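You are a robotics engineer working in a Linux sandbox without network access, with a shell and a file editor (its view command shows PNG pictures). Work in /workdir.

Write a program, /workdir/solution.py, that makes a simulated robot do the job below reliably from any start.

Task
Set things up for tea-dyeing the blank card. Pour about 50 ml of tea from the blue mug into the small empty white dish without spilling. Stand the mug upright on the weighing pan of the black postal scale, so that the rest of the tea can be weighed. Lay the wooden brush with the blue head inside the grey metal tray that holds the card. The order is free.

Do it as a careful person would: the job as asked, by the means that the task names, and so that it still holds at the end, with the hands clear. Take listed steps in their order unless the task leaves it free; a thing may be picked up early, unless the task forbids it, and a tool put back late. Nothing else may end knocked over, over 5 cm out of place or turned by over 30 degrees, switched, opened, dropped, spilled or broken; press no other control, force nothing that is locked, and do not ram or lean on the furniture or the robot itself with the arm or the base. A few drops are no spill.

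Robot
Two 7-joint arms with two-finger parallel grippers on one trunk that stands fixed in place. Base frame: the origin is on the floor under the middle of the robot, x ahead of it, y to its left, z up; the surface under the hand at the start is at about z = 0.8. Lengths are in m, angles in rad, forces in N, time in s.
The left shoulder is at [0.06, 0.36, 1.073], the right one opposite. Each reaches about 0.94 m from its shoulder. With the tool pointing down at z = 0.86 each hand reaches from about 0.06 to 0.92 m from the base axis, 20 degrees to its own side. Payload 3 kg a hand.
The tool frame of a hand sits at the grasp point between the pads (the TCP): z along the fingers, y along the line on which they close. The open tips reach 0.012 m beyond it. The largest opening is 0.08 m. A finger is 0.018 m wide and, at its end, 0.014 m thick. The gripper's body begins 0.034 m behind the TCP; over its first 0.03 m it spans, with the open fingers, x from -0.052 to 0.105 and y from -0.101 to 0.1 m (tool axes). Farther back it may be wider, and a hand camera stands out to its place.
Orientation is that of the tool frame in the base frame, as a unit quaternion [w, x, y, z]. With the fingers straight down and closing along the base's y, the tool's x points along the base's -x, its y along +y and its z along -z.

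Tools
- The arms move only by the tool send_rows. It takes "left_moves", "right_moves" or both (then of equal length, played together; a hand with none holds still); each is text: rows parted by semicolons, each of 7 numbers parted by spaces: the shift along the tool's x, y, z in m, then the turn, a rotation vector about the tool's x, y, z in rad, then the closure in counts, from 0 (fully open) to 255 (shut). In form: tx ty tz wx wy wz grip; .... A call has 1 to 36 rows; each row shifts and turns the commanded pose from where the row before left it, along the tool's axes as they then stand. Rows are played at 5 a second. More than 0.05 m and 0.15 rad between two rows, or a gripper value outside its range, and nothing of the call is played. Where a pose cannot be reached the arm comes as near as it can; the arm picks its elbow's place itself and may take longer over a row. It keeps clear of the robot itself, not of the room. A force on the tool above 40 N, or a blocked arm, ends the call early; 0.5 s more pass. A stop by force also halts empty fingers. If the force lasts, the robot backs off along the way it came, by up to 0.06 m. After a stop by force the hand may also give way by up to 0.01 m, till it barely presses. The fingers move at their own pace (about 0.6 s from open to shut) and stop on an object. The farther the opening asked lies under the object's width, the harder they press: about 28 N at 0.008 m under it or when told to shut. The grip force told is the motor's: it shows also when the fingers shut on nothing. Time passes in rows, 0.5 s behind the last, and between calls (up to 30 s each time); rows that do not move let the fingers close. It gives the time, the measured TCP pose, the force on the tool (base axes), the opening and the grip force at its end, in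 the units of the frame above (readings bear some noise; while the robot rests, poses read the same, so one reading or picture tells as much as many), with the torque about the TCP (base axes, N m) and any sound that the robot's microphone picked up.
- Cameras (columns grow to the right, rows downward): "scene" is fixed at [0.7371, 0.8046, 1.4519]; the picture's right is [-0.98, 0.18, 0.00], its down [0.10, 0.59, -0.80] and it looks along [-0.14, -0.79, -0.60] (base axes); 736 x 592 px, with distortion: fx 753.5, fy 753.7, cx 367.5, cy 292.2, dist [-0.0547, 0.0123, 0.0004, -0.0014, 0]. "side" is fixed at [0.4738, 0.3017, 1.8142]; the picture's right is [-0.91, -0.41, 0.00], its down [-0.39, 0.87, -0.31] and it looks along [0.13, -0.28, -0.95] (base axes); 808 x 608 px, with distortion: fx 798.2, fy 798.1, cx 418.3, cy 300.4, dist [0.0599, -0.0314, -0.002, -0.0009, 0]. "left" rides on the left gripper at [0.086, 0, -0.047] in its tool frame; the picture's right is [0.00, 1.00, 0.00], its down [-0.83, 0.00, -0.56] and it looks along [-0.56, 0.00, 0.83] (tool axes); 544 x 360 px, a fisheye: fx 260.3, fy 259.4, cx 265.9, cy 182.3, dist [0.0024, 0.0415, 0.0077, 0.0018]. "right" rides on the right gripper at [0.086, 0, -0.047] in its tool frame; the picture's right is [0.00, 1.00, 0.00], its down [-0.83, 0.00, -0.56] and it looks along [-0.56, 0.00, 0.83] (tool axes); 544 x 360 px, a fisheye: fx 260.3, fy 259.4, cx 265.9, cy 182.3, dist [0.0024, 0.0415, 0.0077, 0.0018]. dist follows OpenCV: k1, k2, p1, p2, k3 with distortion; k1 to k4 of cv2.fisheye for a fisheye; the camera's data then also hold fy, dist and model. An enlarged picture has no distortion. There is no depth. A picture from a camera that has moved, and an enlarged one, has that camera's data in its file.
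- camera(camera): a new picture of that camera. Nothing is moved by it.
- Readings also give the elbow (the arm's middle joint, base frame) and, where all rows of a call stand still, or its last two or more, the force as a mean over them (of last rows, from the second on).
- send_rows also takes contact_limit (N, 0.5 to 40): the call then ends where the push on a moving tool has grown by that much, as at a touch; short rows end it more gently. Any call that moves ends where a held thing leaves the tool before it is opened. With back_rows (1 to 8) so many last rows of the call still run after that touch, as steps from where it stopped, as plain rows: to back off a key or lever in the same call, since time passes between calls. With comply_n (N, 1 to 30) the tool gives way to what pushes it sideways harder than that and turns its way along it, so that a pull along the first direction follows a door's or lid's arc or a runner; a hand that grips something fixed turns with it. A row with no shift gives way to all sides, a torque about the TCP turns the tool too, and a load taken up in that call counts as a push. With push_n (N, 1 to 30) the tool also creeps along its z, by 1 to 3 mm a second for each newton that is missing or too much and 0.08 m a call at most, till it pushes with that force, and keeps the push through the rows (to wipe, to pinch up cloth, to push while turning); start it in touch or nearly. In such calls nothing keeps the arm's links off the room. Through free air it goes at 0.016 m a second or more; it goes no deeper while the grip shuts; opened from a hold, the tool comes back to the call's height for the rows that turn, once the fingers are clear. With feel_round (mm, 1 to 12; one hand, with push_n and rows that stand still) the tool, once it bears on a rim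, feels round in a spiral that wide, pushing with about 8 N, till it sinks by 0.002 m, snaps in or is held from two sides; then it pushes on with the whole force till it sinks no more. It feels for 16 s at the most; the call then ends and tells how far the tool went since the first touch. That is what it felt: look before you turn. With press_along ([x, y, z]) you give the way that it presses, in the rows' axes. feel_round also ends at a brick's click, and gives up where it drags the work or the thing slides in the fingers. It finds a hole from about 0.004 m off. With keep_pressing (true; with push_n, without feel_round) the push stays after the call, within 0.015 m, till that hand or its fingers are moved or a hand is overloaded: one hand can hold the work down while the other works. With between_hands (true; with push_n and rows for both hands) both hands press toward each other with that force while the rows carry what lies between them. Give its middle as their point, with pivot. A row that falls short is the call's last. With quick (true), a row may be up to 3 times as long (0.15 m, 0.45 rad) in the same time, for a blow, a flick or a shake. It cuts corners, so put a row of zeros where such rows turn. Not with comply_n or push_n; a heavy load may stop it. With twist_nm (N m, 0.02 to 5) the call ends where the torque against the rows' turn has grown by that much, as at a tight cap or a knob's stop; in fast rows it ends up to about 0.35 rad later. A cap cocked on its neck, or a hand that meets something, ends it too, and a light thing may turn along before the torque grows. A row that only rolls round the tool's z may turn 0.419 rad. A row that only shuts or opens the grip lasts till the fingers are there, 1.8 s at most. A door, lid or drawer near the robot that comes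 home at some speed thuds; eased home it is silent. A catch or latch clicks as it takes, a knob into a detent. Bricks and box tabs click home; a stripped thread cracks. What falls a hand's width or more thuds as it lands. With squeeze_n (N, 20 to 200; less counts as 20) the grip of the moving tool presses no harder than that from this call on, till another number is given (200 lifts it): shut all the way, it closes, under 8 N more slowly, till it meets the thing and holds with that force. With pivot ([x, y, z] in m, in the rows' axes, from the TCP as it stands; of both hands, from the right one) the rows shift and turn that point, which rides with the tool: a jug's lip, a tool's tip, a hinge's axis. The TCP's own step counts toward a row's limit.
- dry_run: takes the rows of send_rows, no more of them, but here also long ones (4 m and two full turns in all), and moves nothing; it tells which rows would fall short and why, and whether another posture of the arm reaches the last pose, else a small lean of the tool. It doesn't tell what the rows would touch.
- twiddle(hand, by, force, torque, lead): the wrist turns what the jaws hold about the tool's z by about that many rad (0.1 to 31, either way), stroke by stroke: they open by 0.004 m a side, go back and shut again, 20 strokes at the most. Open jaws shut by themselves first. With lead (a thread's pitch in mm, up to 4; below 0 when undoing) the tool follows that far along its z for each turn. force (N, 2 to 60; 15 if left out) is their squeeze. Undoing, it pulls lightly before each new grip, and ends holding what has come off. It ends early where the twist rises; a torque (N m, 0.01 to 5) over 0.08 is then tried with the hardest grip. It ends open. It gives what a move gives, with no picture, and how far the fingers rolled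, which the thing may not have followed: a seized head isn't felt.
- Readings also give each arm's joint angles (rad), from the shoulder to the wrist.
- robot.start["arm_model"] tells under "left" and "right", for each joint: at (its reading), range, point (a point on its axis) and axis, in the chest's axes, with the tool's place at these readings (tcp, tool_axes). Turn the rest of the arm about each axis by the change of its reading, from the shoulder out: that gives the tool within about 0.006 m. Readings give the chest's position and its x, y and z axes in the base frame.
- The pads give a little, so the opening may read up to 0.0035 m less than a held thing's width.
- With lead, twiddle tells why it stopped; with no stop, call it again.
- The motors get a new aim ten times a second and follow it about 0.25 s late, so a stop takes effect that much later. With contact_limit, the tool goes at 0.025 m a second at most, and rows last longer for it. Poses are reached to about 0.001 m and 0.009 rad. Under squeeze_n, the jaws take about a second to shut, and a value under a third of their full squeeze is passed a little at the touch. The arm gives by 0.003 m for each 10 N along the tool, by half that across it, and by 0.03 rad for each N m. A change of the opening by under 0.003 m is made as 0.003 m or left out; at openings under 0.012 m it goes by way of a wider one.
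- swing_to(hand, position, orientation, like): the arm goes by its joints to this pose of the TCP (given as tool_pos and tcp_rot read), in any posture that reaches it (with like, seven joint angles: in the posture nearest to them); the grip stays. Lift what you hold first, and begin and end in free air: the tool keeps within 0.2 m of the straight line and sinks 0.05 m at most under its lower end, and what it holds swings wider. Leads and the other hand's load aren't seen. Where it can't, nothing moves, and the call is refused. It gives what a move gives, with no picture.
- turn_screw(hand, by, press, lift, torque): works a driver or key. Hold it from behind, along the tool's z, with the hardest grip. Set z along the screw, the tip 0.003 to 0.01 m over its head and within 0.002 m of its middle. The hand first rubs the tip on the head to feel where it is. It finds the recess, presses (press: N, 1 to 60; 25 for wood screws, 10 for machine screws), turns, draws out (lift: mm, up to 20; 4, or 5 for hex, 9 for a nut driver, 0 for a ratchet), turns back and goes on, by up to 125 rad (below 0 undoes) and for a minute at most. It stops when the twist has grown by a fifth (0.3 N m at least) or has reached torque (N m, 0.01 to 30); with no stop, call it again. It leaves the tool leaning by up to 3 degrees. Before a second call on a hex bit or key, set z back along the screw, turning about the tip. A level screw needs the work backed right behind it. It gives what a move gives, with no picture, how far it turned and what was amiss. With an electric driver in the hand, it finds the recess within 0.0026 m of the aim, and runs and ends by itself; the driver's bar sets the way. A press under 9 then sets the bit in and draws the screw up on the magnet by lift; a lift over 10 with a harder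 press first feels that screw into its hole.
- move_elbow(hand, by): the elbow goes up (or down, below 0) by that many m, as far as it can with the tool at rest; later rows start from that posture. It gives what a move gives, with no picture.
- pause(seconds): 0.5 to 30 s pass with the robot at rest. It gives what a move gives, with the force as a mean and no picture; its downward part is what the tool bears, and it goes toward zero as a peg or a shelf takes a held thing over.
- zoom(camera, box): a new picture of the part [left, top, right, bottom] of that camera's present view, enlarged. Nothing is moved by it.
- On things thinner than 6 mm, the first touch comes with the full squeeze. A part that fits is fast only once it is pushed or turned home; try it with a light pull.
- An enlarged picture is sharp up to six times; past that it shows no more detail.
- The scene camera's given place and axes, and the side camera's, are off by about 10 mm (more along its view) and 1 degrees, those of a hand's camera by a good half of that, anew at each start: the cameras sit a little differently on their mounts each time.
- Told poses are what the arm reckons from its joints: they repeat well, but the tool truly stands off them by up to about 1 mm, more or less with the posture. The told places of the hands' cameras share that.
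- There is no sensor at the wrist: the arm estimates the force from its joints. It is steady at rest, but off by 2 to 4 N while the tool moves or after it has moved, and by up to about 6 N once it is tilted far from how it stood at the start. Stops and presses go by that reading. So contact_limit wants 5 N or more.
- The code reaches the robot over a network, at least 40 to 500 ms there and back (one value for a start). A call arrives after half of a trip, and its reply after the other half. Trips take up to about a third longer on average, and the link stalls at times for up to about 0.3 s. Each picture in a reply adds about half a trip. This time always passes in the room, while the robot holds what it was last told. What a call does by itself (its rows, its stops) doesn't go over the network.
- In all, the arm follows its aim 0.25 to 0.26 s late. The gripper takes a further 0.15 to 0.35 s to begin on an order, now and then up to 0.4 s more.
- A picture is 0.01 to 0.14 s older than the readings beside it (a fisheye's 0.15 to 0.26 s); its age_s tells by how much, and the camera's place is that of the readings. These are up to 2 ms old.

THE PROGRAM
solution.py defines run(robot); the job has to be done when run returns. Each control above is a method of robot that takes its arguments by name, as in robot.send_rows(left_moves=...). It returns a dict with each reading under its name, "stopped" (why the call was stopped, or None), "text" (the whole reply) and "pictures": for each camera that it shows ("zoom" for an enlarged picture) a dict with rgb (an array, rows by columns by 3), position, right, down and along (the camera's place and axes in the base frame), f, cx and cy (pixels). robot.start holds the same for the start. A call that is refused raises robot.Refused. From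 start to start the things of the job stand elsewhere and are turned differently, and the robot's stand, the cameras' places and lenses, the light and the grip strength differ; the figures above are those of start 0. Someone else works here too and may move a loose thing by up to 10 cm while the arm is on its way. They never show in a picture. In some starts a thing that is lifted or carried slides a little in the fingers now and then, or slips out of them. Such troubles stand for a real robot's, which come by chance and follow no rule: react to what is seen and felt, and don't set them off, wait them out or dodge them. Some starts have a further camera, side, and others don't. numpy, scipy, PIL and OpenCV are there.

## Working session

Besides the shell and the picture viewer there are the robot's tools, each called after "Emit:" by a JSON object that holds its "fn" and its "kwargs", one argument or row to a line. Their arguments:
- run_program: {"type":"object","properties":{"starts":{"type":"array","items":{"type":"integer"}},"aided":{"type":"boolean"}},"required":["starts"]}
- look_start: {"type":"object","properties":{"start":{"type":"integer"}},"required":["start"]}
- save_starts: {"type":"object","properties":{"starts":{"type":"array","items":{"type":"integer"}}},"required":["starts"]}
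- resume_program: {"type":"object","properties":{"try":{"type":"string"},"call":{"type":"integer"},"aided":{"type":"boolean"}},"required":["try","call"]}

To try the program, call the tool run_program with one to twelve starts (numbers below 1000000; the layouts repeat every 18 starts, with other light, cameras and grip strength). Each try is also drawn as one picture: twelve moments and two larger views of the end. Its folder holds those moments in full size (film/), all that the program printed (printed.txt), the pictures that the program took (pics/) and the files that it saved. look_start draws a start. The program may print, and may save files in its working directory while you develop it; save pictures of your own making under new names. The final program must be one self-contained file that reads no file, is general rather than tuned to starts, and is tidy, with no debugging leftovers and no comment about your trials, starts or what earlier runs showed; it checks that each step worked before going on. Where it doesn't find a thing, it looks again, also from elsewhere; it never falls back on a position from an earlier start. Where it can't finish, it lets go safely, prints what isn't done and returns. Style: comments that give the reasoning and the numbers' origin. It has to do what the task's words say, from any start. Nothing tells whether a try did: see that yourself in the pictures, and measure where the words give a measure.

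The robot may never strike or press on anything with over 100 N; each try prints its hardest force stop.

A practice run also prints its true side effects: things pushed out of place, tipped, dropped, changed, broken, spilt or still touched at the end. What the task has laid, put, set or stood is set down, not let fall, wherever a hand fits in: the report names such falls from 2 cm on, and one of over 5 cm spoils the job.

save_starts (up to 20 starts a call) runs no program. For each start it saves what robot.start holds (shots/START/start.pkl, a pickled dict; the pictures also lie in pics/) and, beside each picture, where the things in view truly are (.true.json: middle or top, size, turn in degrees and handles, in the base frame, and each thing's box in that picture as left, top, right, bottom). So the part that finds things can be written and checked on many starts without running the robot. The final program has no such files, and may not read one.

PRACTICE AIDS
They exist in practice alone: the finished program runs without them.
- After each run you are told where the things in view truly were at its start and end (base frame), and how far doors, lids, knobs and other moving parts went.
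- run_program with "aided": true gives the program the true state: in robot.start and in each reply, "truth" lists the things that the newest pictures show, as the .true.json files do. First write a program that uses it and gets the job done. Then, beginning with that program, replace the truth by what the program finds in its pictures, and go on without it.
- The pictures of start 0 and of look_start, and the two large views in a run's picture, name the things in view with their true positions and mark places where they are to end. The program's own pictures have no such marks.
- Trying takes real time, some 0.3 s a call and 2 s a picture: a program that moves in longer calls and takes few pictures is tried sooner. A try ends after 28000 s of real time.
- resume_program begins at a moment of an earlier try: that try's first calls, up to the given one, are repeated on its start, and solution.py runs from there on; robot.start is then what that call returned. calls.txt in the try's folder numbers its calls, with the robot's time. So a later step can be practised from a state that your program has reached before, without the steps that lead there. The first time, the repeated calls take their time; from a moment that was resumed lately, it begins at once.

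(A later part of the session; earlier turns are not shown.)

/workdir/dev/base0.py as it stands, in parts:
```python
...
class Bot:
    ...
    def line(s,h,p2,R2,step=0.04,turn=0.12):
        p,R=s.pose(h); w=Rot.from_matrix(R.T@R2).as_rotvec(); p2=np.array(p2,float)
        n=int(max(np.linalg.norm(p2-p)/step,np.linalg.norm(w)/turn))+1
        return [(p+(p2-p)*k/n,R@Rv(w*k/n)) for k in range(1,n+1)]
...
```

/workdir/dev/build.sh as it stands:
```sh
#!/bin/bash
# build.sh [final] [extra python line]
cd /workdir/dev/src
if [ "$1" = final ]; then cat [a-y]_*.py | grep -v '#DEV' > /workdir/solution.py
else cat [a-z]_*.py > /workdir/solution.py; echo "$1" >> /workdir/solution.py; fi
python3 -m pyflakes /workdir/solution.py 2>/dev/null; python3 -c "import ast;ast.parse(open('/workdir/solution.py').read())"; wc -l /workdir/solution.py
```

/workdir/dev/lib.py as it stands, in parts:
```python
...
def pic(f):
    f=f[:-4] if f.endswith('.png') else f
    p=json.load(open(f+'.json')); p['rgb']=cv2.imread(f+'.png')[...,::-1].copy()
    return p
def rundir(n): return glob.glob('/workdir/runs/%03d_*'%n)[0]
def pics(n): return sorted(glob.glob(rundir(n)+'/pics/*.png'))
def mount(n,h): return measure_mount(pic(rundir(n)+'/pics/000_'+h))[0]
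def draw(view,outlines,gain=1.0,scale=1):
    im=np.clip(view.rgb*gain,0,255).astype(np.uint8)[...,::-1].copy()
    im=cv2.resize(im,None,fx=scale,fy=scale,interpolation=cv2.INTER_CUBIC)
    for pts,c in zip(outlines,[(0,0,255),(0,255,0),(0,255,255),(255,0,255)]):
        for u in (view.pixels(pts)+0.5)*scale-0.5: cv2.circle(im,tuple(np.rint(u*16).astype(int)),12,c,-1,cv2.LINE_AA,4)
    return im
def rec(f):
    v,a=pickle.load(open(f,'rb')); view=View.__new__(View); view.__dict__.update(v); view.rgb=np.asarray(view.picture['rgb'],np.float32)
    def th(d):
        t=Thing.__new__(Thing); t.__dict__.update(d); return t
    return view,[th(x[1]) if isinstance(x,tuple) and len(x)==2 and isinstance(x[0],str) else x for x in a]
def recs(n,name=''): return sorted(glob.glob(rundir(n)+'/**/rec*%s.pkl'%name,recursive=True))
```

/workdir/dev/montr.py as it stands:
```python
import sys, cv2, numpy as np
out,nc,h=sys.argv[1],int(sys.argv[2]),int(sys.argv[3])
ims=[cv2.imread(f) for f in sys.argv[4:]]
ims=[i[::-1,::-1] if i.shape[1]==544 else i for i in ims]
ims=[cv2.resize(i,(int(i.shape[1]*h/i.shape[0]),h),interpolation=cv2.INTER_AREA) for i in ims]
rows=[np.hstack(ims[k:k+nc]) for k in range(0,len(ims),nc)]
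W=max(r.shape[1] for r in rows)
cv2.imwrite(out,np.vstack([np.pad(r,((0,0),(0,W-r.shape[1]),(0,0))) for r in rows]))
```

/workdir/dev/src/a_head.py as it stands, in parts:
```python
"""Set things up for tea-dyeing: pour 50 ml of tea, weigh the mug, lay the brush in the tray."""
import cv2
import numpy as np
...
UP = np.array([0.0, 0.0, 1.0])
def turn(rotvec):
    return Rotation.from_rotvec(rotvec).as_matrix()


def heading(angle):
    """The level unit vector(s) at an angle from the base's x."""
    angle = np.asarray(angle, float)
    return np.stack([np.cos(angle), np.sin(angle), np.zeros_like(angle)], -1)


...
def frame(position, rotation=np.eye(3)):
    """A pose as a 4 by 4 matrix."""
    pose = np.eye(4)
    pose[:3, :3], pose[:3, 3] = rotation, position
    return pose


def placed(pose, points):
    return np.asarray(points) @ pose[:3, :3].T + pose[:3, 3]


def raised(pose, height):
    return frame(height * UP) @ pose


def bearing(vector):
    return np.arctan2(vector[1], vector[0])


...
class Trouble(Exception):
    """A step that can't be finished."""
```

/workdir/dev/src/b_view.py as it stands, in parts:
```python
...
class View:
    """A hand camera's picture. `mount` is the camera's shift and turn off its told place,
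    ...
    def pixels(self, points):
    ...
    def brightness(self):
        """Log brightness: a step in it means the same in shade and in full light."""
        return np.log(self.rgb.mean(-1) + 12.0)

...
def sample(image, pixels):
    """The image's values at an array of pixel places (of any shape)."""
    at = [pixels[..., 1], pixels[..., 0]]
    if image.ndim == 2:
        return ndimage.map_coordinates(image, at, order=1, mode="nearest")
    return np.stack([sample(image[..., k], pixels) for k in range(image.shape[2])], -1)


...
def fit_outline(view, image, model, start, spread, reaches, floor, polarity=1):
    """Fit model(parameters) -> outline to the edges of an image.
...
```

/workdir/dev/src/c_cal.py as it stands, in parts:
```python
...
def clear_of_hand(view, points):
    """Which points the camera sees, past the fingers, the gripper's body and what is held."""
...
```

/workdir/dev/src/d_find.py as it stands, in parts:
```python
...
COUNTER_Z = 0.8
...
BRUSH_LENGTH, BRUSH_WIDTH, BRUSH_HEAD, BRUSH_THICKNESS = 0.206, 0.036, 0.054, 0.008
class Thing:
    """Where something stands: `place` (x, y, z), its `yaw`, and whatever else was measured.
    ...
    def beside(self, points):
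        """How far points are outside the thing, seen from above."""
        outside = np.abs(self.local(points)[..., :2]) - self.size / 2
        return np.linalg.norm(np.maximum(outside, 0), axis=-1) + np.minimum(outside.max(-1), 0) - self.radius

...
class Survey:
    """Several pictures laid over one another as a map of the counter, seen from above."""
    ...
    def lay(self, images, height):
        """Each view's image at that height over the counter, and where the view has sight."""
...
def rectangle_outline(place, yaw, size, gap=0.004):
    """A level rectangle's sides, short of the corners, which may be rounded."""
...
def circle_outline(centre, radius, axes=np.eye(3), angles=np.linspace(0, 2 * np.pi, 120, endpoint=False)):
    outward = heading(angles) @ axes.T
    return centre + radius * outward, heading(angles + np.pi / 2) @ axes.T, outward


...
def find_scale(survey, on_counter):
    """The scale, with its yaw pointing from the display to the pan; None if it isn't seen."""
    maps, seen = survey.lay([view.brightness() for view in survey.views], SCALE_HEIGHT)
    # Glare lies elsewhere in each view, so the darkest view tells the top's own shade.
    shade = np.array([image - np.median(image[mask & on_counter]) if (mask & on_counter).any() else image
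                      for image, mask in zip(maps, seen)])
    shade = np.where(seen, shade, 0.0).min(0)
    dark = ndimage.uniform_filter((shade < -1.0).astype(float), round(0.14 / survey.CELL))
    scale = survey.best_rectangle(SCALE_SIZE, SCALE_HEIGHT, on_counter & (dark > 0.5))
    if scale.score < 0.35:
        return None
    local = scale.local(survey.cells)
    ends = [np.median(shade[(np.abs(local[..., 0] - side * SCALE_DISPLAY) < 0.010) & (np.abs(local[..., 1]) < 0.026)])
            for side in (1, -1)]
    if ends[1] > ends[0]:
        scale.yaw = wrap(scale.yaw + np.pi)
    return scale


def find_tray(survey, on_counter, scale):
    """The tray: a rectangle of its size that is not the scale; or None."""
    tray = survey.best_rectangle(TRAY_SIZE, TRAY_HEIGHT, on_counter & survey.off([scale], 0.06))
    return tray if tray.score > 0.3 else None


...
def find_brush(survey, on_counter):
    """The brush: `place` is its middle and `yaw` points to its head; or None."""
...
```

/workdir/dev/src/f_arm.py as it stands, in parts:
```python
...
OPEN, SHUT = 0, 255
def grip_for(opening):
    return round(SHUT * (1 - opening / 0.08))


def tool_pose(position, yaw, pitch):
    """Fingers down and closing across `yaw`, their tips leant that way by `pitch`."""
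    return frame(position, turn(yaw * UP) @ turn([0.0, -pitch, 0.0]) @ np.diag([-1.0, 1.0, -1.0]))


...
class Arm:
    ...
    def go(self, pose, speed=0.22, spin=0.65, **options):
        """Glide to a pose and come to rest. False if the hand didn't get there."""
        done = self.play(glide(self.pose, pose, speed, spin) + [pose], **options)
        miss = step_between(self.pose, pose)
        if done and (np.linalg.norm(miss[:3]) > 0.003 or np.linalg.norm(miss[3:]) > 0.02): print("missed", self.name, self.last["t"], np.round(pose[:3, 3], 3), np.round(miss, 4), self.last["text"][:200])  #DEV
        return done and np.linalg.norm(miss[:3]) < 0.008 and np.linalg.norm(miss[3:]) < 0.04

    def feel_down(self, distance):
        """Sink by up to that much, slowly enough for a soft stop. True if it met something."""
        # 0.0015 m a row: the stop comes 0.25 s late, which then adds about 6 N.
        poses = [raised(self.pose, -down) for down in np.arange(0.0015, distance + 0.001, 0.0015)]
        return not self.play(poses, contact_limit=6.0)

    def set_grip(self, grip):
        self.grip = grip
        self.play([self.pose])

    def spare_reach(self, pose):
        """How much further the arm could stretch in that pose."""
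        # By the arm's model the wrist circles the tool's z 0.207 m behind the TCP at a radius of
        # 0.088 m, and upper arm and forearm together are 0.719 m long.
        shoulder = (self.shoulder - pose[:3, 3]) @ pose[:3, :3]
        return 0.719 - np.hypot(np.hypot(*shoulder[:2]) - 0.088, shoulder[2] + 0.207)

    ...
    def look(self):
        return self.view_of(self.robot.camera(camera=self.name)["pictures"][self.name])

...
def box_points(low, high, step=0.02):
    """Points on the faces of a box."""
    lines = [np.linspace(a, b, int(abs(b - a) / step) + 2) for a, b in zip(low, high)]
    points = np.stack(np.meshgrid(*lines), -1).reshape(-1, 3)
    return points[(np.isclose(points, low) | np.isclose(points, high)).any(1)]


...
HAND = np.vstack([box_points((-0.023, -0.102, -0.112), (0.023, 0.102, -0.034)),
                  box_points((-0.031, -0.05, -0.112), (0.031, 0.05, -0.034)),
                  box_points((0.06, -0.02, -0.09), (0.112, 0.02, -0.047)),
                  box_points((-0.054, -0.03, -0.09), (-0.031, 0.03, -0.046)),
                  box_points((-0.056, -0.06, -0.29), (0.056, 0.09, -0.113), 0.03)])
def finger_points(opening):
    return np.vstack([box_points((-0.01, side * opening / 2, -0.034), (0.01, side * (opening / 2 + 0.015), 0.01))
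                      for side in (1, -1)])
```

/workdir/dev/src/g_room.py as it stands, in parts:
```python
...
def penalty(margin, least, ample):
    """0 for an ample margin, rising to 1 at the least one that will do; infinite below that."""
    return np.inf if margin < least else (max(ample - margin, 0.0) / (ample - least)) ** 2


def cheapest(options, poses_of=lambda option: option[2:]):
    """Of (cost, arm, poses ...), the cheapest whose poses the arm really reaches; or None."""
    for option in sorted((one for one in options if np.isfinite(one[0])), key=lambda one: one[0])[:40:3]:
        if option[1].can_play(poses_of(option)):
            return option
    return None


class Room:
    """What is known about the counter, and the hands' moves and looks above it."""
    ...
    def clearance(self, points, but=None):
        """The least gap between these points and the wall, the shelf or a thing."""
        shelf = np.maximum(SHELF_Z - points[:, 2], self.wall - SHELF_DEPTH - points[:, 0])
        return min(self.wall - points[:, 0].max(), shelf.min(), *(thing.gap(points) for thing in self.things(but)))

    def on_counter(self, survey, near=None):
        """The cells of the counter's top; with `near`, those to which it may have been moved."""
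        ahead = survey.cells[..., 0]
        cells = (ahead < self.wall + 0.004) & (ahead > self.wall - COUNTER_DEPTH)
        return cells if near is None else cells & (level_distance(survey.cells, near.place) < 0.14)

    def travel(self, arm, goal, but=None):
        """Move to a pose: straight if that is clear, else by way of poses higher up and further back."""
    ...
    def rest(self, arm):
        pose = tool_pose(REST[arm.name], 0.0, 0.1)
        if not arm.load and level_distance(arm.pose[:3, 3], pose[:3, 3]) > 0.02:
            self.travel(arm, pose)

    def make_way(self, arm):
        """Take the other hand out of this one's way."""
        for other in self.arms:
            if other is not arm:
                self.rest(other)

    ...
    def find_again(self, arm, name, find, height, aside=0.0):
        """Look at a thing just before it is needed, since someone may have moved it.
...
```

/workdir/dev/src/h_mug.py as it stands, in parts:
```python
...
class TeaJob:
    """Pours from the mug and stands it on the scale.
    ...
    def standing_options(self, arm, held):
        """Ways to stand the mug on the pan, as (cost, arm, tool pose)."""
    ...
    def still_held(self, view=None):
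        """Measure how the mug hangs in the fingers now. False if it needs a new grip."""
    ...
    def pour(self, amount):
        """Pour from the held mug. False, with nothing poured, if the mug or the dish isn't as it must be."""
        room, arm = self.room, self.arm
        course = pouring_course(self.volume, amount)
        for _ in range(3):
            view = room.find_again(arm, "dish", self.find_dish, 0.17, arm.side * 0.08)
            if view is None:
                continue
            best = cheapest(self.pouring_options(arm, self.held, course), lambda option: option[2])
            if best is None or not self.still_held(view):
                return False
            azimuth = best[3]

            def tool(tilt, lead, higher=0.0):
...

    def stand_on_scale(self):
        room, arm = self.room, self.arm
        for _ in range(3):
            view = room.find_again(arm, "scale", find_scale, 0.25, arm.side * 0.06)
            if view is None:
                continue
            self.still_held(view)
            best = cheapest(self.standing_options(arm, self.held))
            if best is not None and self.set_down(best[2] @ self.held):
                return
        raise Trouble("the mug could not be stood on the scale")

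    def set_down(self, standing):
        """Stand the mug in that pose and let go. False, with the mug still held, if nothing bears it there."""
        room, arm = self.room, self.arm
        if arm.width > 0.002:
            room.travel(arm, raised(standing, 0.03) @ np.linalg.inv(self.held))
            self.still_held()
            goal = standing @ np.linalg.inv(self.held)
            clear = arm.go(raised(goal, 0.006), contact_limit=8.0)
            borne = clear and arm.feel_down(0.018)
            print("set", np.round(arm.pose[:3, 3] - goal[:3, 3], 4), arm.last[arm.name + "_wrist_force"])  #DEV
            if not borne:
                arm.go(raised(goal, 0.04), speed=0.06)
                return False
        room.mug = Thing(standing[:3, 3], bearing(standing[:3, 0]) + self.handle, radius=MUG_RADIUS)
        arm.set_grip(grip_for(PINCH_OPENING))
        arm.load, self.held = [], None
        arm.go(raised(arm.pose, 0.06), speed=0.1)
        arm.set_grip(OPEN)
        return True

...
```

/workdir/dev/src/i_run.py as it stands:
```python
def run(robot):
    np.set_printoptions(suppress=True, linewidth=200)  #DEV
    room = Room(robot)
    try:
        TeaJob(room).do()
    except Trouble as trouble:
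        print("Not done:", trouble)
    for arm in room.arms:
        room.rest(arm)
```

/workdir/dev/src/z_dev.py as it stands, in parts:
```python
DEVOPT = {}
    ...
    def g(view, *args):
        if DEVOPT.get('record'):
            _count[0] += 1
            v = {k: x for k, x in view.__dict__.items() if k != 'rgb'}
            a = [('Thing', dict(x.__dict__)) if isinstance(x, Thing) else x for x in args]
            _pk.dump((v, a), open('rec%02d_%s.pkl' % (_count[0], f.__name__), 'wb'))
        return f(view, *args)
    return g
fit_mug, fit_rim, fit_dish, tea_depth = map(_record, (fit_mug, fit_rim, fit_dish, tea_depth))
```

View /workdir/dev/m.png

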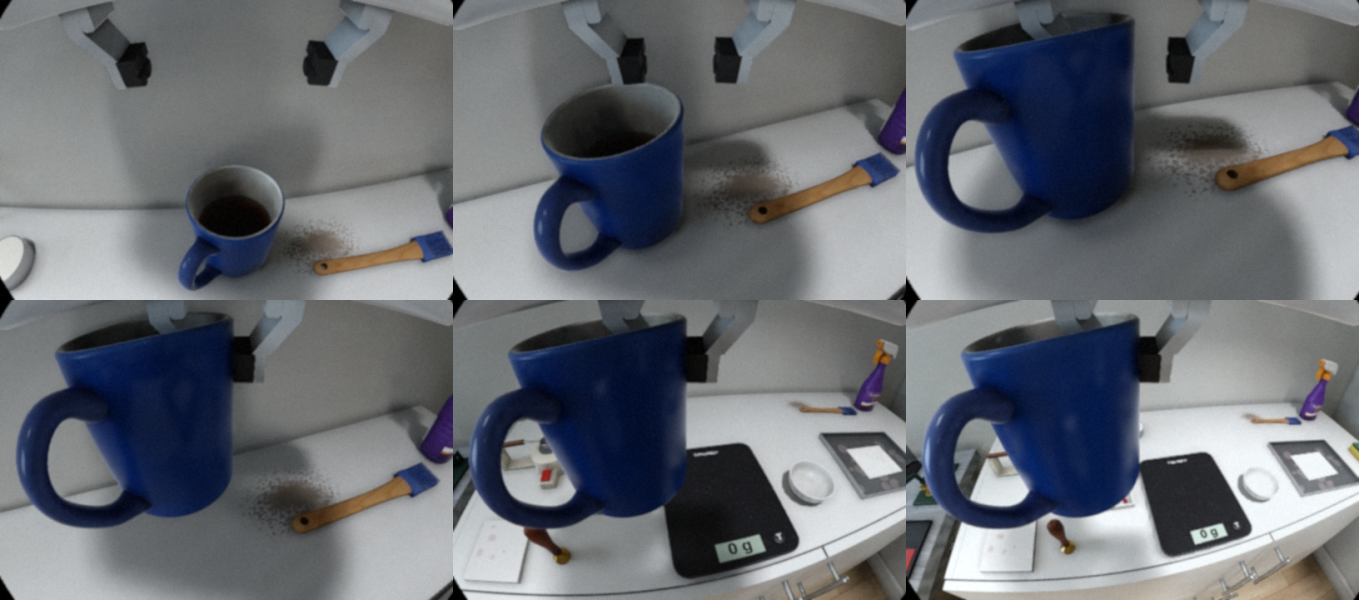

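```bash
cd /workdir/dev/src; python3 - <<'E'
d=open('d_find.py').read()
d=d.replace("np.median(image[mask & on_counter])","np.percentile(image[mask & on_counter], 75)")
open('d_find.py','w').write(d)
e=open('e_close.py').read()
e+='''def still_there(view, thing):
    """Whether edges of a rectangular thing, both lengthwise and across, are where they were."""
    points, _, outward = rectangle_outline(thing.place, thing.yaw, thing.size)
    seen = clear_of_hand(view, points)
    ends = np.abs(outward[seen] @ heading(thing.yaw)) > 0.5
    if min(ends.sum(), (~ends).sum()) < 6:
        return False

    def model(change):
        outline = rectangle_outline(thing.place + (*change[:2], 0.0), thing.yaw + change[2], thing.size)
        return tuple(part[seen] for part in outline)

    change, on_edge = fit_outline(view, view.brightness(), model, np.zeros(3), (0.004, 0.004, 0.02), (12, 6, 4), 0.05, 0)
    print("there", np.round(change, 4), ends.sum(), (~ends).sum(), round(on_edge[ends].mean(), 2), round(on_edge[~ends].mean(), 2))  #DEV
    return min(on_edge[ends].mean(), on_edge[~ends].mean()) > 0.5 and np.hypot(*change[:2]) < 0.012


'''
open('e_close.py','w').write(e)
h=open('h_mug.py').read()
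old=h[h.index("    def stand_on_scale"):h.index("        room.mug = Thing(standing")]
h=h.replace(old,'''    def stand_on_scale(self):
        room, arm = self.room, self.arm
        for attempt in range(4):
            if attempt:
                room.find_again(arm, "scale", find_scale, 0.25, arm.side * 0.07)
            best = cheapest(self.standing_options(arm, self.held))
            if best is None:
                break
            standing = best[2] @ self.held
            room.travel(arm, raised(best[2], 0.04))
            view = arm.look()
            self.still_held(view)
            if (attempt or still_there(view, room.scale)) and self.set_down(standing):
                return
        raise Trouble("the mug could not be stood on the scale")

    def set_down(self, standing):
        """Stand the mug in that pose, from just above, and let go. False if nothing bears it there."""
        room, arm = self.room, self.arm
        if arm.width > 0.002:
            goal = standing @ np.linalg.inv(self.held)
            clear = arm.go(raised(goal, 0.006), contact_limit=8.0)
            borne = clear and arm.feel_down(0.015)
            print("set", np.round(arm.pose[:3, 3] - goal[:3, 3], 4), arm.last[arm.name + "_wrist_force"])  #DEV
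            if not borne:
                arm.go(raised(goal, 0.04), speed=0.06)
                return False
''')
h=h.replace('''self.find_dish, 0.17, arm.side * 0.08)''','''self.find_dish, 0.15, arm.side * 0.08)''')
open('h_mug.py','w').write(h)
z=open('z_dev.py').read()
z=z.replace("fit_mug, fit_rim, fit_dish, tea_depth = map(_record, (fit_mug, fit_rim, fit_dish, tea_depth))","fit_mug, fit_rim, fit_dish, tea_depth, still_there = map(_record, (fit_mug, fit_rim, fit_dish, tea_depth, still_there))")
open('z_dev.py','w').write(z)
E
mv i_run.py j_run.py
cat > i_brush.py <<'E'
# ------------------------------------------------------------------ the brush

TRAY_FLOOR = 0.002
HANDLE_WIDTH = 0.018
# The brush in its own frame: origin on top of its middle, x toward the head.
BRUSH = np.vstack([box_points((-BRUSH_LENGTH / 2, -HANDLE_WIDTH / 2, -BRUSH_THICKNESS),
                              (BRUSH_LENGTH / 2 - BRUSH_HEAD, HANDLE_WIDTH / 2, 0.0), 0.03),
                   box_points((BRUSH_LENGTH / 2 - BRUSH_HEAD, -BRUSH_WIDTH / 2, -BRUSH_THICKNESS),
                              (BRUSH_LENGTH / 2, BRUSH_WIDTH / 2, 0.003), 0.03)])


def lying_pose(place, yaw):
    return frame(place, turn(yaw * UP))


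def tool_yaw(pose):
    return bearing(-pose[:3, 0])


class BrushJob:
    """Lays the brush in the tray, taking it by the handle and carrying it low."""

    def __init__(self, room):
        self.room = room
        self.arm = None
        self.held = None        # the brush's pose in the tool frame
        self.origin = None      # the tool's pose when it took the brush

    def room_in_tray(self, lying):
        """The least distance from the brush to the outside of the tray's rim."""
        return -self.room.tray.beside(placed(lying, BRUSH)).max()

    def laying_options(self, arm, held):
        """Ways to lay the brush, as (cost, arm, tool pose). Aslant, it has the most room all round."""
        tray, options, tool = self.room.tray, [], np.linalg.inv(held)
        middle = (*tray.place[:2], COUNTER_Z + TRAY_FLOOR + BRUSH_THICKNESS)
        for yaw in tray.yaw + np.radians([half + skew for half in (0, 180) for skew in (-35, -25, -12, 0, 12, 25, 35)]):
            lying = lying_pose(middle, yaw)
            pose = lying @ tool
            cost = (penalty(self.room_in_tray(lying), 0.012, 0.024) + 0.3 * abs(tool_yaw(pose))
                    + penalty(np.radians(88) - abs(tool_yaw(pose)), 0.0, 0.3) + penalty(arm.spare_reach(pose), 0.01, 0.03))
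            if np.isfinite(cost):
                cost += penalty(self.room.clearance(placed(pose, HAND), self.room.brush), 0.003, 0.015)
            options.append((cost, arm, pose))
        return options

    def plan_grasp(self):
        """The arm, its tool pose and opening, and the brush's pose in the tool once the fingers shut.

        Where the wall or the reach forbids gripping square across the handle, the fingers come
        down askew and swing the brush into line as they shut.
        """
        room, brush, options = self.room, self.room.brush, []
        in_tray = room.tray.beside(brush.place) < 0
        for arm, flip, along, pitch in itertools.product(
                room.arms, (0.0, np.pi), (0.025, 0.005, -0.015, -0.04, -0.065), (0.0, 0.1, 0.2, 0.3, 0.4)):
            # The fingertips' lowest corner just clears the counter.
            tcp = (along, 0.0, 0.0105 * np.cos(pitch) + 0.009 * np.sin(pitch) - BRUSH_THICKNESS)
            laying = None
            for skew in np.radians([0, -10, 10, -20, 20, -30, 30, -45, 45, -60, 60]):
                grasp = lying_pose(brush.place, brush.yaw) @ tool_pose(tcp, flip + skew, pitch)
                cost = (abs(skew) + 0.5 * pitch + 3 * abs(along - 0.01) + 0.1 * abs(tool_yaw(grasp))
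                        + penalty(np.radians(88) - abs(tool_yaw(grasp)), 0.0, 0.3)
                        + penalty(arm.spare_reach(raised(grasp, 0.08)), 0.003, 0.02))
                if not np.isfinite(cost):
                    continue
                held = np.linalg.inv(tool_pose(tcp, flip, pitch))
                laying = laying or min(self.laying_options(arm, held), key=lambda one: one[0])
                opening = min(0.022 + HANDLE_WIDTH / np.cos(skew) + 0.018 * abs(np.tan(skew)), 0.08)
                cost += laying[0] + penalty(room.clearance(placed(grasp, HAND), brush), 0.003, 0.02)
                if np.isfinite(cost) and not in_tray:
                    cost += penalty(room.clearance(placed(grasp, finger_points(opening)), brush), -0.002, 0.008)
                    cost += penalty(room.clearance(placed(grasp @ held, BRUSH), brush), -0.02, 0.005) if skew else 0.0
                options.append((cost, arm, [raised(grasp, 0.08), grasp, raised(laying[2], 0.04)], opening, held))
        best = cheapest(options, lambda option: option[2])
        if best is None:
            raise Trouble("neither hand can take hold of the brush")
        print("grasp", best[1].name, round(best[0], 2), np.round(best[2][1][:3, 3], 3), "yaw", round(np.degrees(tool_yaw(best[2][1]))), "pitch", round(np.arccos(min(1, -best[2][1][2, 2])), 2), round(best[3], 3))  #DEV
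        return best[1], best[2][1], best[3], best[4]

    def holding(self):
        return 0.007 < self.arm.width < 0.028

    def pick_up(self):
        """True once the brush is in the hand, a little above where it lay."""
        room = self.room
        arm = self.plan_grasp()[0]
        room.make_way(arm)
        if room.find_again(arm, "brush", find_brush, 0.19) is None:
            return False
        arm, grasp, opening, held = self.plan_grasp()
        room.make_way(arm)
        arm.grip = grip_for(opening)
        # The handle is only 0.007 m thick, so the fingertips feel for the top that it lies on.
        if (room.travel(arm, raised(grasp, 0.05)) and arm.go(raised(grasp, 0.007), contact_limit=8.0)
                and arm.feel_down(0.014) and arm.pose[2, 3] < grasp[2, 3] + 0.005):
            print("touch", np.round(arm.pose[:3, 3] - grasp[:3, 3], 4), arm.last[arm.name + "_wrist_force"])  #DEV
            arm.go(raised(arm.pose, 0.001))
            print("up", np.round(arm.pose[:3, 3] - grasp[:3, 3], 4), arm.last[arm.name + "_wrist_force"])  #DEV
            arm.set_grip(SHUT)
            print("shut", arm.width)  #DEV
            self.arm, self.origin = arm, arm.pose
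            if self.holding() and arm.go(raised(arm.pose, 0.035), speed=0.08) and self.holding():
                self.held, arm.load, room.brush = held, [placed(held, BRUSH)], None
                return True
        arm.set_grip(grip_for(opening))
        arm.go(raised(grasp, 0.08))
        arm.set_grip(OPEN)
        return False

    def lay_down(self, pose):
        """Carry the brush to that tool pose, feel for the top there and let go."""
        room, arm = self.room, self.arm
        if room.travel(arm, raised(pose, 0.035)) and self.holding() and arm.go(raised(pose, 0.006), contact_limit=8.0):
            arm.feel_down(0.014)
        print("lay", np.round(arm.pose[:3, 3] - pose[:3, 3], 4), arm.width, arm.last[arm.name + "_wrist_force"])  #DEV
        lying = arm.pose @ self.held
        room.brush = Thing((*lying[:2, 3], COUNTER_Z + BRUSH_THICKNESS), bearing(lying[:3, 0]), (BRUSH_LENGTH, BRUSH_WIDTH))
        arm.load, self.held = [], None
        # Off the card by a hair first, or the opening fingers would drag it.
        arm.go(raised(arm.pose, 0.001))
        arm.set_grip(grip_for(0.035))
        arm.go(raised(arm.pose, 0.06), speed=0.1)
        arm.set_grip(OPEN)

    def done(self):
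        room = self.room
        # The rim is 0.002 m thick.
        return self.room_in_tray(lying_pose(room.brush.place, room.brush.yaw)) > 0.002

    def do(self):
        room = self.room
        for _ in range(6):
            if room.brush is None or room.tray is None:
                room.survey("brush", "tray")
            if not self.pick_up():
                continue
            best = cheapest(self.laying_options(self.arm, self.held))
            self.lay_down(self.origin if best is None else best[2])
            view = room.find_again(self.arm, "tray", lambda survey, cells: find_tray(survey, cells, room.scale), 0.27)
            if view is not None:
                survey = Survey([view])
                room.brush = find_brush(survey, room.on_counter(survey))
            print("laid", None if room.brush is None else (np.round(room.brush.place, 4), round(np.degrees(room.brush.yaw)), round(self.room_in_tray(lying_pose(room.brush.place, room.brush.yaw)), 4)))  #DEV
            if room.brush is None:
                room.survey("brush", "tray")
            if self.done():
                return
        raise Trouble("the brush is not in the tray")


E
cat > j_run.py <<'E'
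def run(robot):
    np.set_printoptions(suppress=True, linewidth=200, legacy="1.25")  #DEV
    room = Room(robot)
    for job in (TeaJob(room), BrushJob(room)):
        if type(job).__name__ in DEVOPT.get("skip", ""): continue  #DEV
        try:
            job.do()
        except Trouble as trouble:
            print("Not done:", trouble)
    for arm in room.arms:
        room.rest(arm)
E
sed -i 's/^import cv2/import itertools\n\nimport cv2/' a_head.py; ../build.sh "DEVOPT.update(weigh=True,record=True)"
```

```text
1405 /workdir/solution.py
```

Emit:
{"fn": "run_program", "kwargs": {
  "starts": [1]
}}

```text
start 1: the program ran to its end; ended at 267 s after 192 calls; force stops 0; side effects: none; picture: runs/013_start1/film.png
truly, at the start (base frame, m): mug middle [0.811, 0.073, 0.847], turned 141.0 degrees; dye dish middle [0.547, 0.121, 0.815], turned -163.0 degrees; postal scale pan top [0.578, 0.276, 0.818], turned -90.0 degrees; paste brush middle [0.77, -0.126, 0.806], turned -97.0 degrees; dyeing tray top [0.569, -0.109, 0.802], turned -97.0 degrees; spray bottle trigger middle [0.78, -0.264, 0.98], turned to -0.0 degrees (shut 0.0, open 20.0); postal scale tare button middle [0.474, 0.221, 0.819], slid to -0.0 (shut 0.0, open 0.002); sponge middle [0.54, -0.35, 0.816]; dyeing tray middle [0.569, -0.109, 0.807], turned -97.0 degrees; blank dyeing card middle [0.569, -0.109, 0.802], turned -94.0 degrees; postal scale middle [0.56, 0.276, 0.809], turned -90.0 degrees; spray bottle middle [0.78, -0.295, 0.912], turned -90.0 degrees; wax pellet middle [0.579, 0.401, 0.805], turned -39.0 degrees; wax pellet middle [0.601, 0.404, 0.805], turned 29.0 degrees; wax pellet middle [0.581, 0.423, 0.805], turned -56.0 degrees; wax pellet middle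 [0.619, 0.406, 0.805], turned 97.0 degrees
truly, at the end (base frame, m): mug middle [0.564, 0.283, 0.865], turned 158.0 degrees; dye dish middle [0.547, 0.121, 0.815], turned -163.0 degrees; postal scale pan top [0.578, 0.276, 0.818], turned -90.0 degrees; paste brush middle [0.564, -0.111, 0.808], turned -119.0 degrees; dyeing tray top [0.569, -0.109, 0.802], turned -97.0 degrees; bee seal die middle [0.5, 0.51, 0.844], turned -90.0 degrees; sponge middle [0.54, -0.35, 0.816]; wax pellet middle [0.581, 0.423, 0.805], turned -56.0 degrees; wax pellet middle [0.583, 0.442, 0.805], turned -73.0 degrees; wax pellet middle [0.584, 0.457, 0.805], turned -90.0 degrees; wax pellet middle [0.579, 0.401, 0.805], turned -39.0 degrees; stone tile middle [0.51, 0.62, 0.804], turned -90.0 degrees; wax pellet middle [0.597, 0.454, 0.805], turned -22.0 degrees; wax pellet middle [0.597, 0.439, 0.805], turned -5.0 degrees; wax pellet middle [0.599, 0.424, 0.805], turned 12.0 degrees; wax pellet tray middle [0.6, 0.43, 0.806], turned -90.0 degrees
truly, parts that move: spray bottle trigger turns from 0 (shut) to 20 (open) degrees: -0 at the start, -0 to -0 on the way, -0 at the end; postal scale tare button slides from 0 (shut) to 2 (open) mm: -0 at the start, -0 to -0 on the way, -0 at the end; right supply cupboard door turns from 0 (shut) to 108 (open) degrees: 0 at the start, 0 to 0 on the way, 0 at the end
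144, 0.8)
rim [0.5813 0.2767 0.913 ] 0.85
level 0.0415 0.057
volume 185.1
dry right hand would fall short: row 1, 2, 3, 6 (row 1: the arm would meet the other arm; short by 0.198 m and 0.14 rad; another posture of the arm reaches the last
dry right hand would fall short: row 1, 2, 3, 6 (row 1: the arm would meet the other arm; short by 0.202 m and 0.122 rad; no clear posture reaches the last pose fro
pinch left 1.06 [0.565 0.242 0.897] [ 0.09 -0.04 -1.  ]
mugfit [-0.3  0.7  0.6] [0.4 0.2] 48 0.88
mugfit [-0.8  0.9  1. ] [0.4 0.3] 46 0.85
pinched 0.0059
mugfit [-0.8 -2.4 -0.3] [1.8 2. ] 46 0.87
  held [-36.8   2.3 -15.4] [-2.9  2. ] 0.0059
dish [0.551  0.1193 0.8259] 120 0.78
again dish (array([0.551 , 0.1193, 0.8259]), 0, 0.73)
mugfit [0.1 0.4 0. ] [-0.1 -0.3] 45 0.89
  held [-36.9   1.9 -15.5] [-2.4  2. ] 0.0059
mugfit [-0.3 -0.2  0.1] [-0.3  0.1] 45 0.93
  held [-36.5   2.1 -15.6] [-39.5  -0.4] 0.0059
dish [0.5467 0.1201 0.8258] 41 0.63
pour 182.2 [49.4 59.2]
detour [0.017 0.025 0.025 0.024]
mugfit [ 0.2 -0.2 -0.3] [0.5 0.1] 45 0.96
  held [-36.8   2.3 -15.3] [-0.3  0.4] 0.0059
again scale (array([0.562, 0.276, 0.818]), 0, 0.7)
mugfit [ 0.4 -0.1 -0. ] [0. 0.] 45 0.93
  held [-37.2   2.4 -15.3] [-0.   0.2] 0.0059
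stopped left 214.9 stopped in row 6 (left hand): the force on the tool changed by as much as was asked; the commanded pose now lies on the row's line, as far along as th [0.5721 0.2391 0.8974] [-1.2, 1.6, -2.9]
set [ 0.0004 -0.0006 -0.0003] [-1.2, 1.6, -2.9]
again mug (array([0.5799, 0.275 , 0.913 ]), 156, 0.77)
rim [0.5814 0.2761 0.9132] 0.9
level 0.0523 0.053
volume 142.3
poured 42.8
grasp right 0.86 [ 0.769 -0.144  0.81 ] yaw 74 pitch 0.0 0.043
again brush (array([ 0.7713, -0.1214,  0.808 ]), -97, 1.86)
grasp right 0.84 [ 0.768 -0.146  0.81 ] yaw 73 pitch 0.0 0.043
stopped right 241.1 stopped in row 7 (right hand): the force on the tool changed by as much as was asked; the commanded pose now lies on the row's line, as far along as t [ 0.7687 -0.1462  0.8129] [1.3, -1.1, 1.5]
touch [0.0003 0.0001 0.0024] [1.3, -1.1, 1.5]
up [0.0003 0.0001 0.0033] [1.1, -0.9, 1.2]
shut 0.0223
stopped right 252.5 stopped in row 5 (right hand): the force on the tool changed by as much as was asked; the commanded pose now lies on the row's line, as far along as t [ 0.5548 -0.1287  0.8165] [1.2, -0.7, 1.2]
lay [0.0004 0.0003 0.004 ] 0.0223 [1.2, -0.7, 1.2]
again tray (array([ 0.566, -0.114,  0.814]), 84, 0.84)
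laid (array([ 0.5692, -0.1063,  0.808 ]), -119, 0.0135)
```

```bash
cd /workdir/dev; head -32 ../runs/013_start1/printed.txt | cut -c1-150 | tail -22; cat >> src/z_dev.py <<'E'
E
python3 - <<'E'
from lib import *
Z=[p for p in pics(13) if 'zoom' in p]
print([os.path.basename(z) for z in Z])
os.system('python3 montr.py m.png 4 330 '+' '.join(Z[1:]))
E
```

```text
pinched 0.0053
mugfit [-1.5 -3.   0.3] [0.8 3. ] 50 0.94
  held [-36.5   2.6 -15.5] [-3.8  0.9] 0.005
mugfit [ 0.3 -0.3 -0.3] [0.6 0.3] 49 0.9
  held [-36.8   3.  -15.2] [-0.3  0.8] 0.005
again scale (array([0.56 , 0.276, 0.818]), 0, 0.71)
mugfit [0.1 0.3 0.2] [-0.3  0.1] 49 0.88
  held [-36.9   2.7 -15.4] [-0.3  0. ] 0.005
stopped left 47.7 stopped in row 7 (left hand): the force on the tool changed by as much as was asked; the commanded pose now lies on the row's line, 
set [-0.0003  0.0003  0.0002] [-0.7, 0.5, -2.2]
again mug (array([0.5797, 0.2762, 0.913 ]), 144, 0.77)
rim [0.5793 0.2766 0.9133] 0.89
level 0.0415 0.054
volume 185.1
dry right hand would fall short: row 1, 2, 3, 6 (row 1: the arm would meet the other arm; short by 0.132 m and 0.087 rad; no clear posture reaches the
dry right hand would fall short: row 1, 2, 3, 6 (row 1: the arm would meet the other arm; short by 0.106 m and 0.07 rad; no clear posture reaches the 
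dry right hand would fall short: row 1, 2, 3, 6 (row 1: the arm would meet the other arm; short by 0.113 m and 0.052 rad; no clear posture reaches the
pinch left 1.08 [0.569 0.24  0.897] [ 0.14 -0.04 -0.99]
again mug (array([0.5804, 0.2766, 0.913 ]), 144, 0.79)
rim [0.5792 0.2765 0.9129] 0.84
level 0.0415 0.055
volume 185.1
['005_zoom.png', '013_zoom.png', '044_zoom.png', '049_zoom.png', '057_zoom.png', '075_zoom.png', '089_zoom.png', '103_zoom.png', '133_zoom.png', '137_zoom.png', '145_zoom.png', '161_zoom.png', '192_zoom.png', '196_zoom.png']
```

View /workdir/dev/m.png

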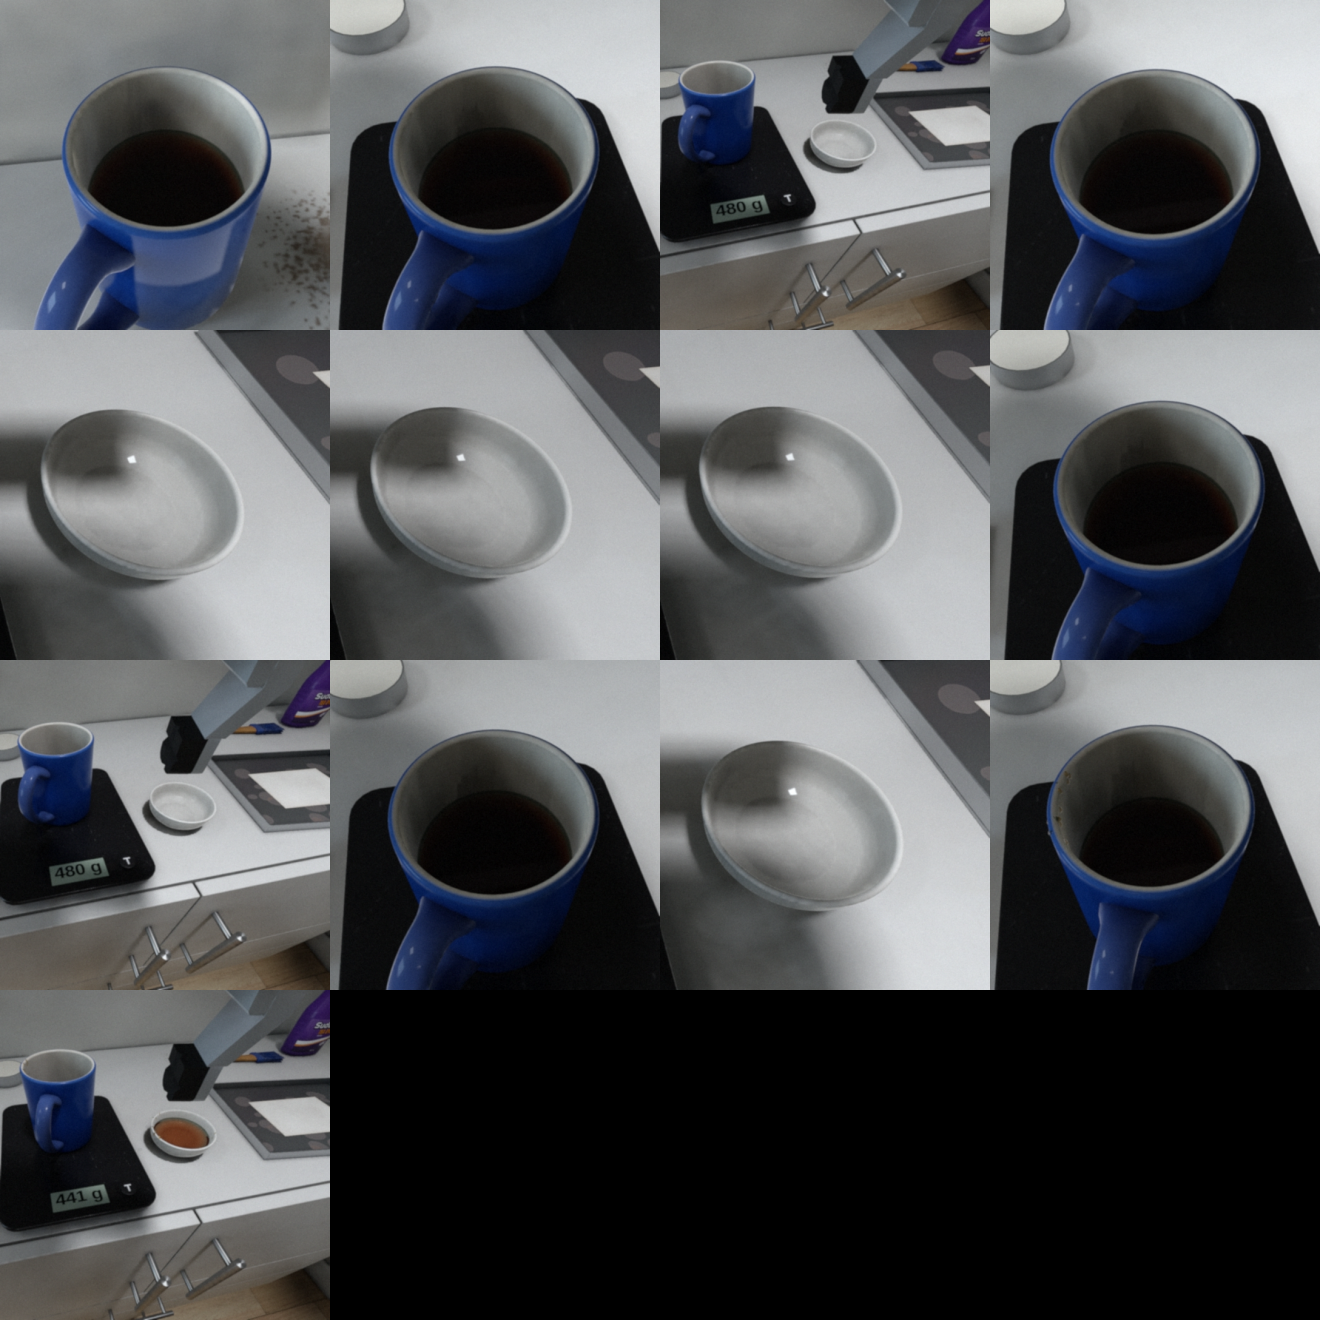

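```bash
cd /workdir/dev; python3 - <<'E'
from lib import *
R=recs(13,'fit_dish'); print([os.path.basename(r) for r in R])
ims=[]
def polar(v,c,z=0.83):
    a=np.linspace(0,2*np.pi,360); r=np.arange(0.030,0.052,0.0001)
    P=np.array([c[0],c[1],z])+r[:,None,None]*heading(a)
    im=sample(v.rgb,v.pixels(P)); im=np.clip(im/np.percentile(im,95)*240,0,255).astype(np.uint8)[...,::-1].copy()
    im[~clear_of_hand(v,P)]//=2
    for rr in (0.035,0.04,0.045): im[int(round((rr-0.03)/0.0001)),::6]=(0,0,255)
    return im
for r in [R[0],R[1],R[2],R[-1]]:
    v,a=rec(r); ims.append(polar(v,(0.547,0.121)))
ims.append(polar(View(pic(rundir(2)+'/pics/012_zoom'),mount(2,'left')),(0.579,0.077)))
v,a=rec(R[2]); ims.append(cv2.resize(draw(v,[circle_outline(np.array([0.547,0.121,0.83]),0.042)[0]],1.5)[::-1,::-1],(360,220)))
cv2.imwrite('m.png',np.vstack([np.hstack(ims[:3]),np.hstack(ims[3:])]))
E
```

```text
['rec01_fit_dish.pkl', 'rec17_fit_dish.pkl', 'rec20_fit_dish.pkl', 'rec21_fit_dish.pkl', 'rec24_fit_dish.pkl', 'rec25_fit_dish.pkl', 'rec28_fit_dish.pkl', 'rec39_fit_dish.pkl', 'rec42_fit_dish.pkl']
```

View /workdir/dev/m.png

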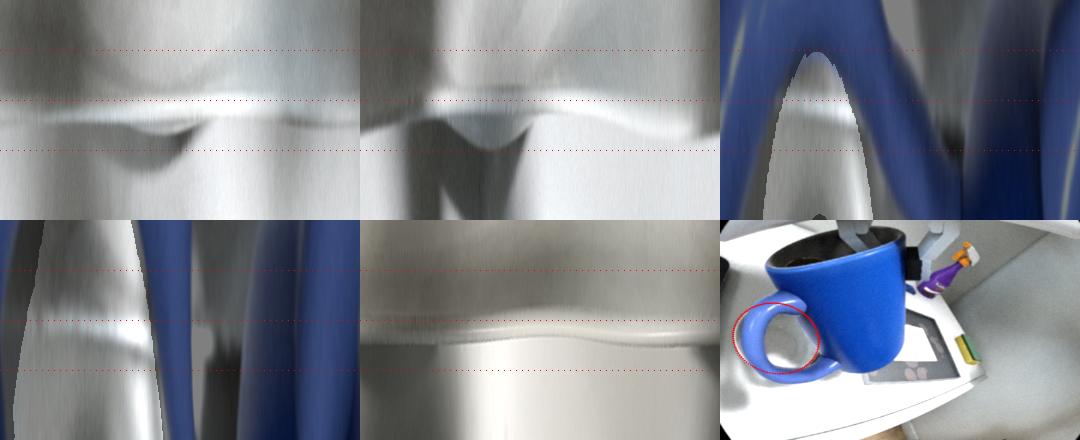

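```bash
cd /workdir/dev; python3 - <<'E'
from lib import *
R=recs(13,'still_there'); ims=[]
for r in R[:3]:
    v,a=rec(r); t=a[0]; P=rectangle_outline(t.place,t.yaw,t.size)[0]; s=clear_of_hand(v,P)
    ims.append(draw(v,[P[~s],P[s]],1.5)[::-1,::-1])
z=[p for p in pics(13) if 'right' in p]; m=mount(13,'right')
v=View(pic(z[-2]),m); c=np.array([0.77,-0.126,0.808]); g=np.arange(0.12,-0.12,-0.0005)
a=heading(np.radians(-97)); b=np.cross(UP,a)
im=sample(v.rgb,v.pixels(c-g[None,:,None]*a+g[160:320,None,None]*b)); im=np.clip(im*1.5,0,255).astype(np.uint8)[...,::-1].copy()
for k in range(0,480,20): cv2.line(im,(k,0),(k,14 if (k-240)%100==0 else 6),(0,0,255))
for k in range(0,160,20): cv2.line(im,(0,k),(6,k),(0,0,255))
ims.append(cv2.copyMakeBorder(im,0,200,0,64,0))
cv2.imwrite('m.png',np.vstack([np.hstack(ims[:2]),np.hstack(ims[2:4])]))
E
```

```text
(no output)
```

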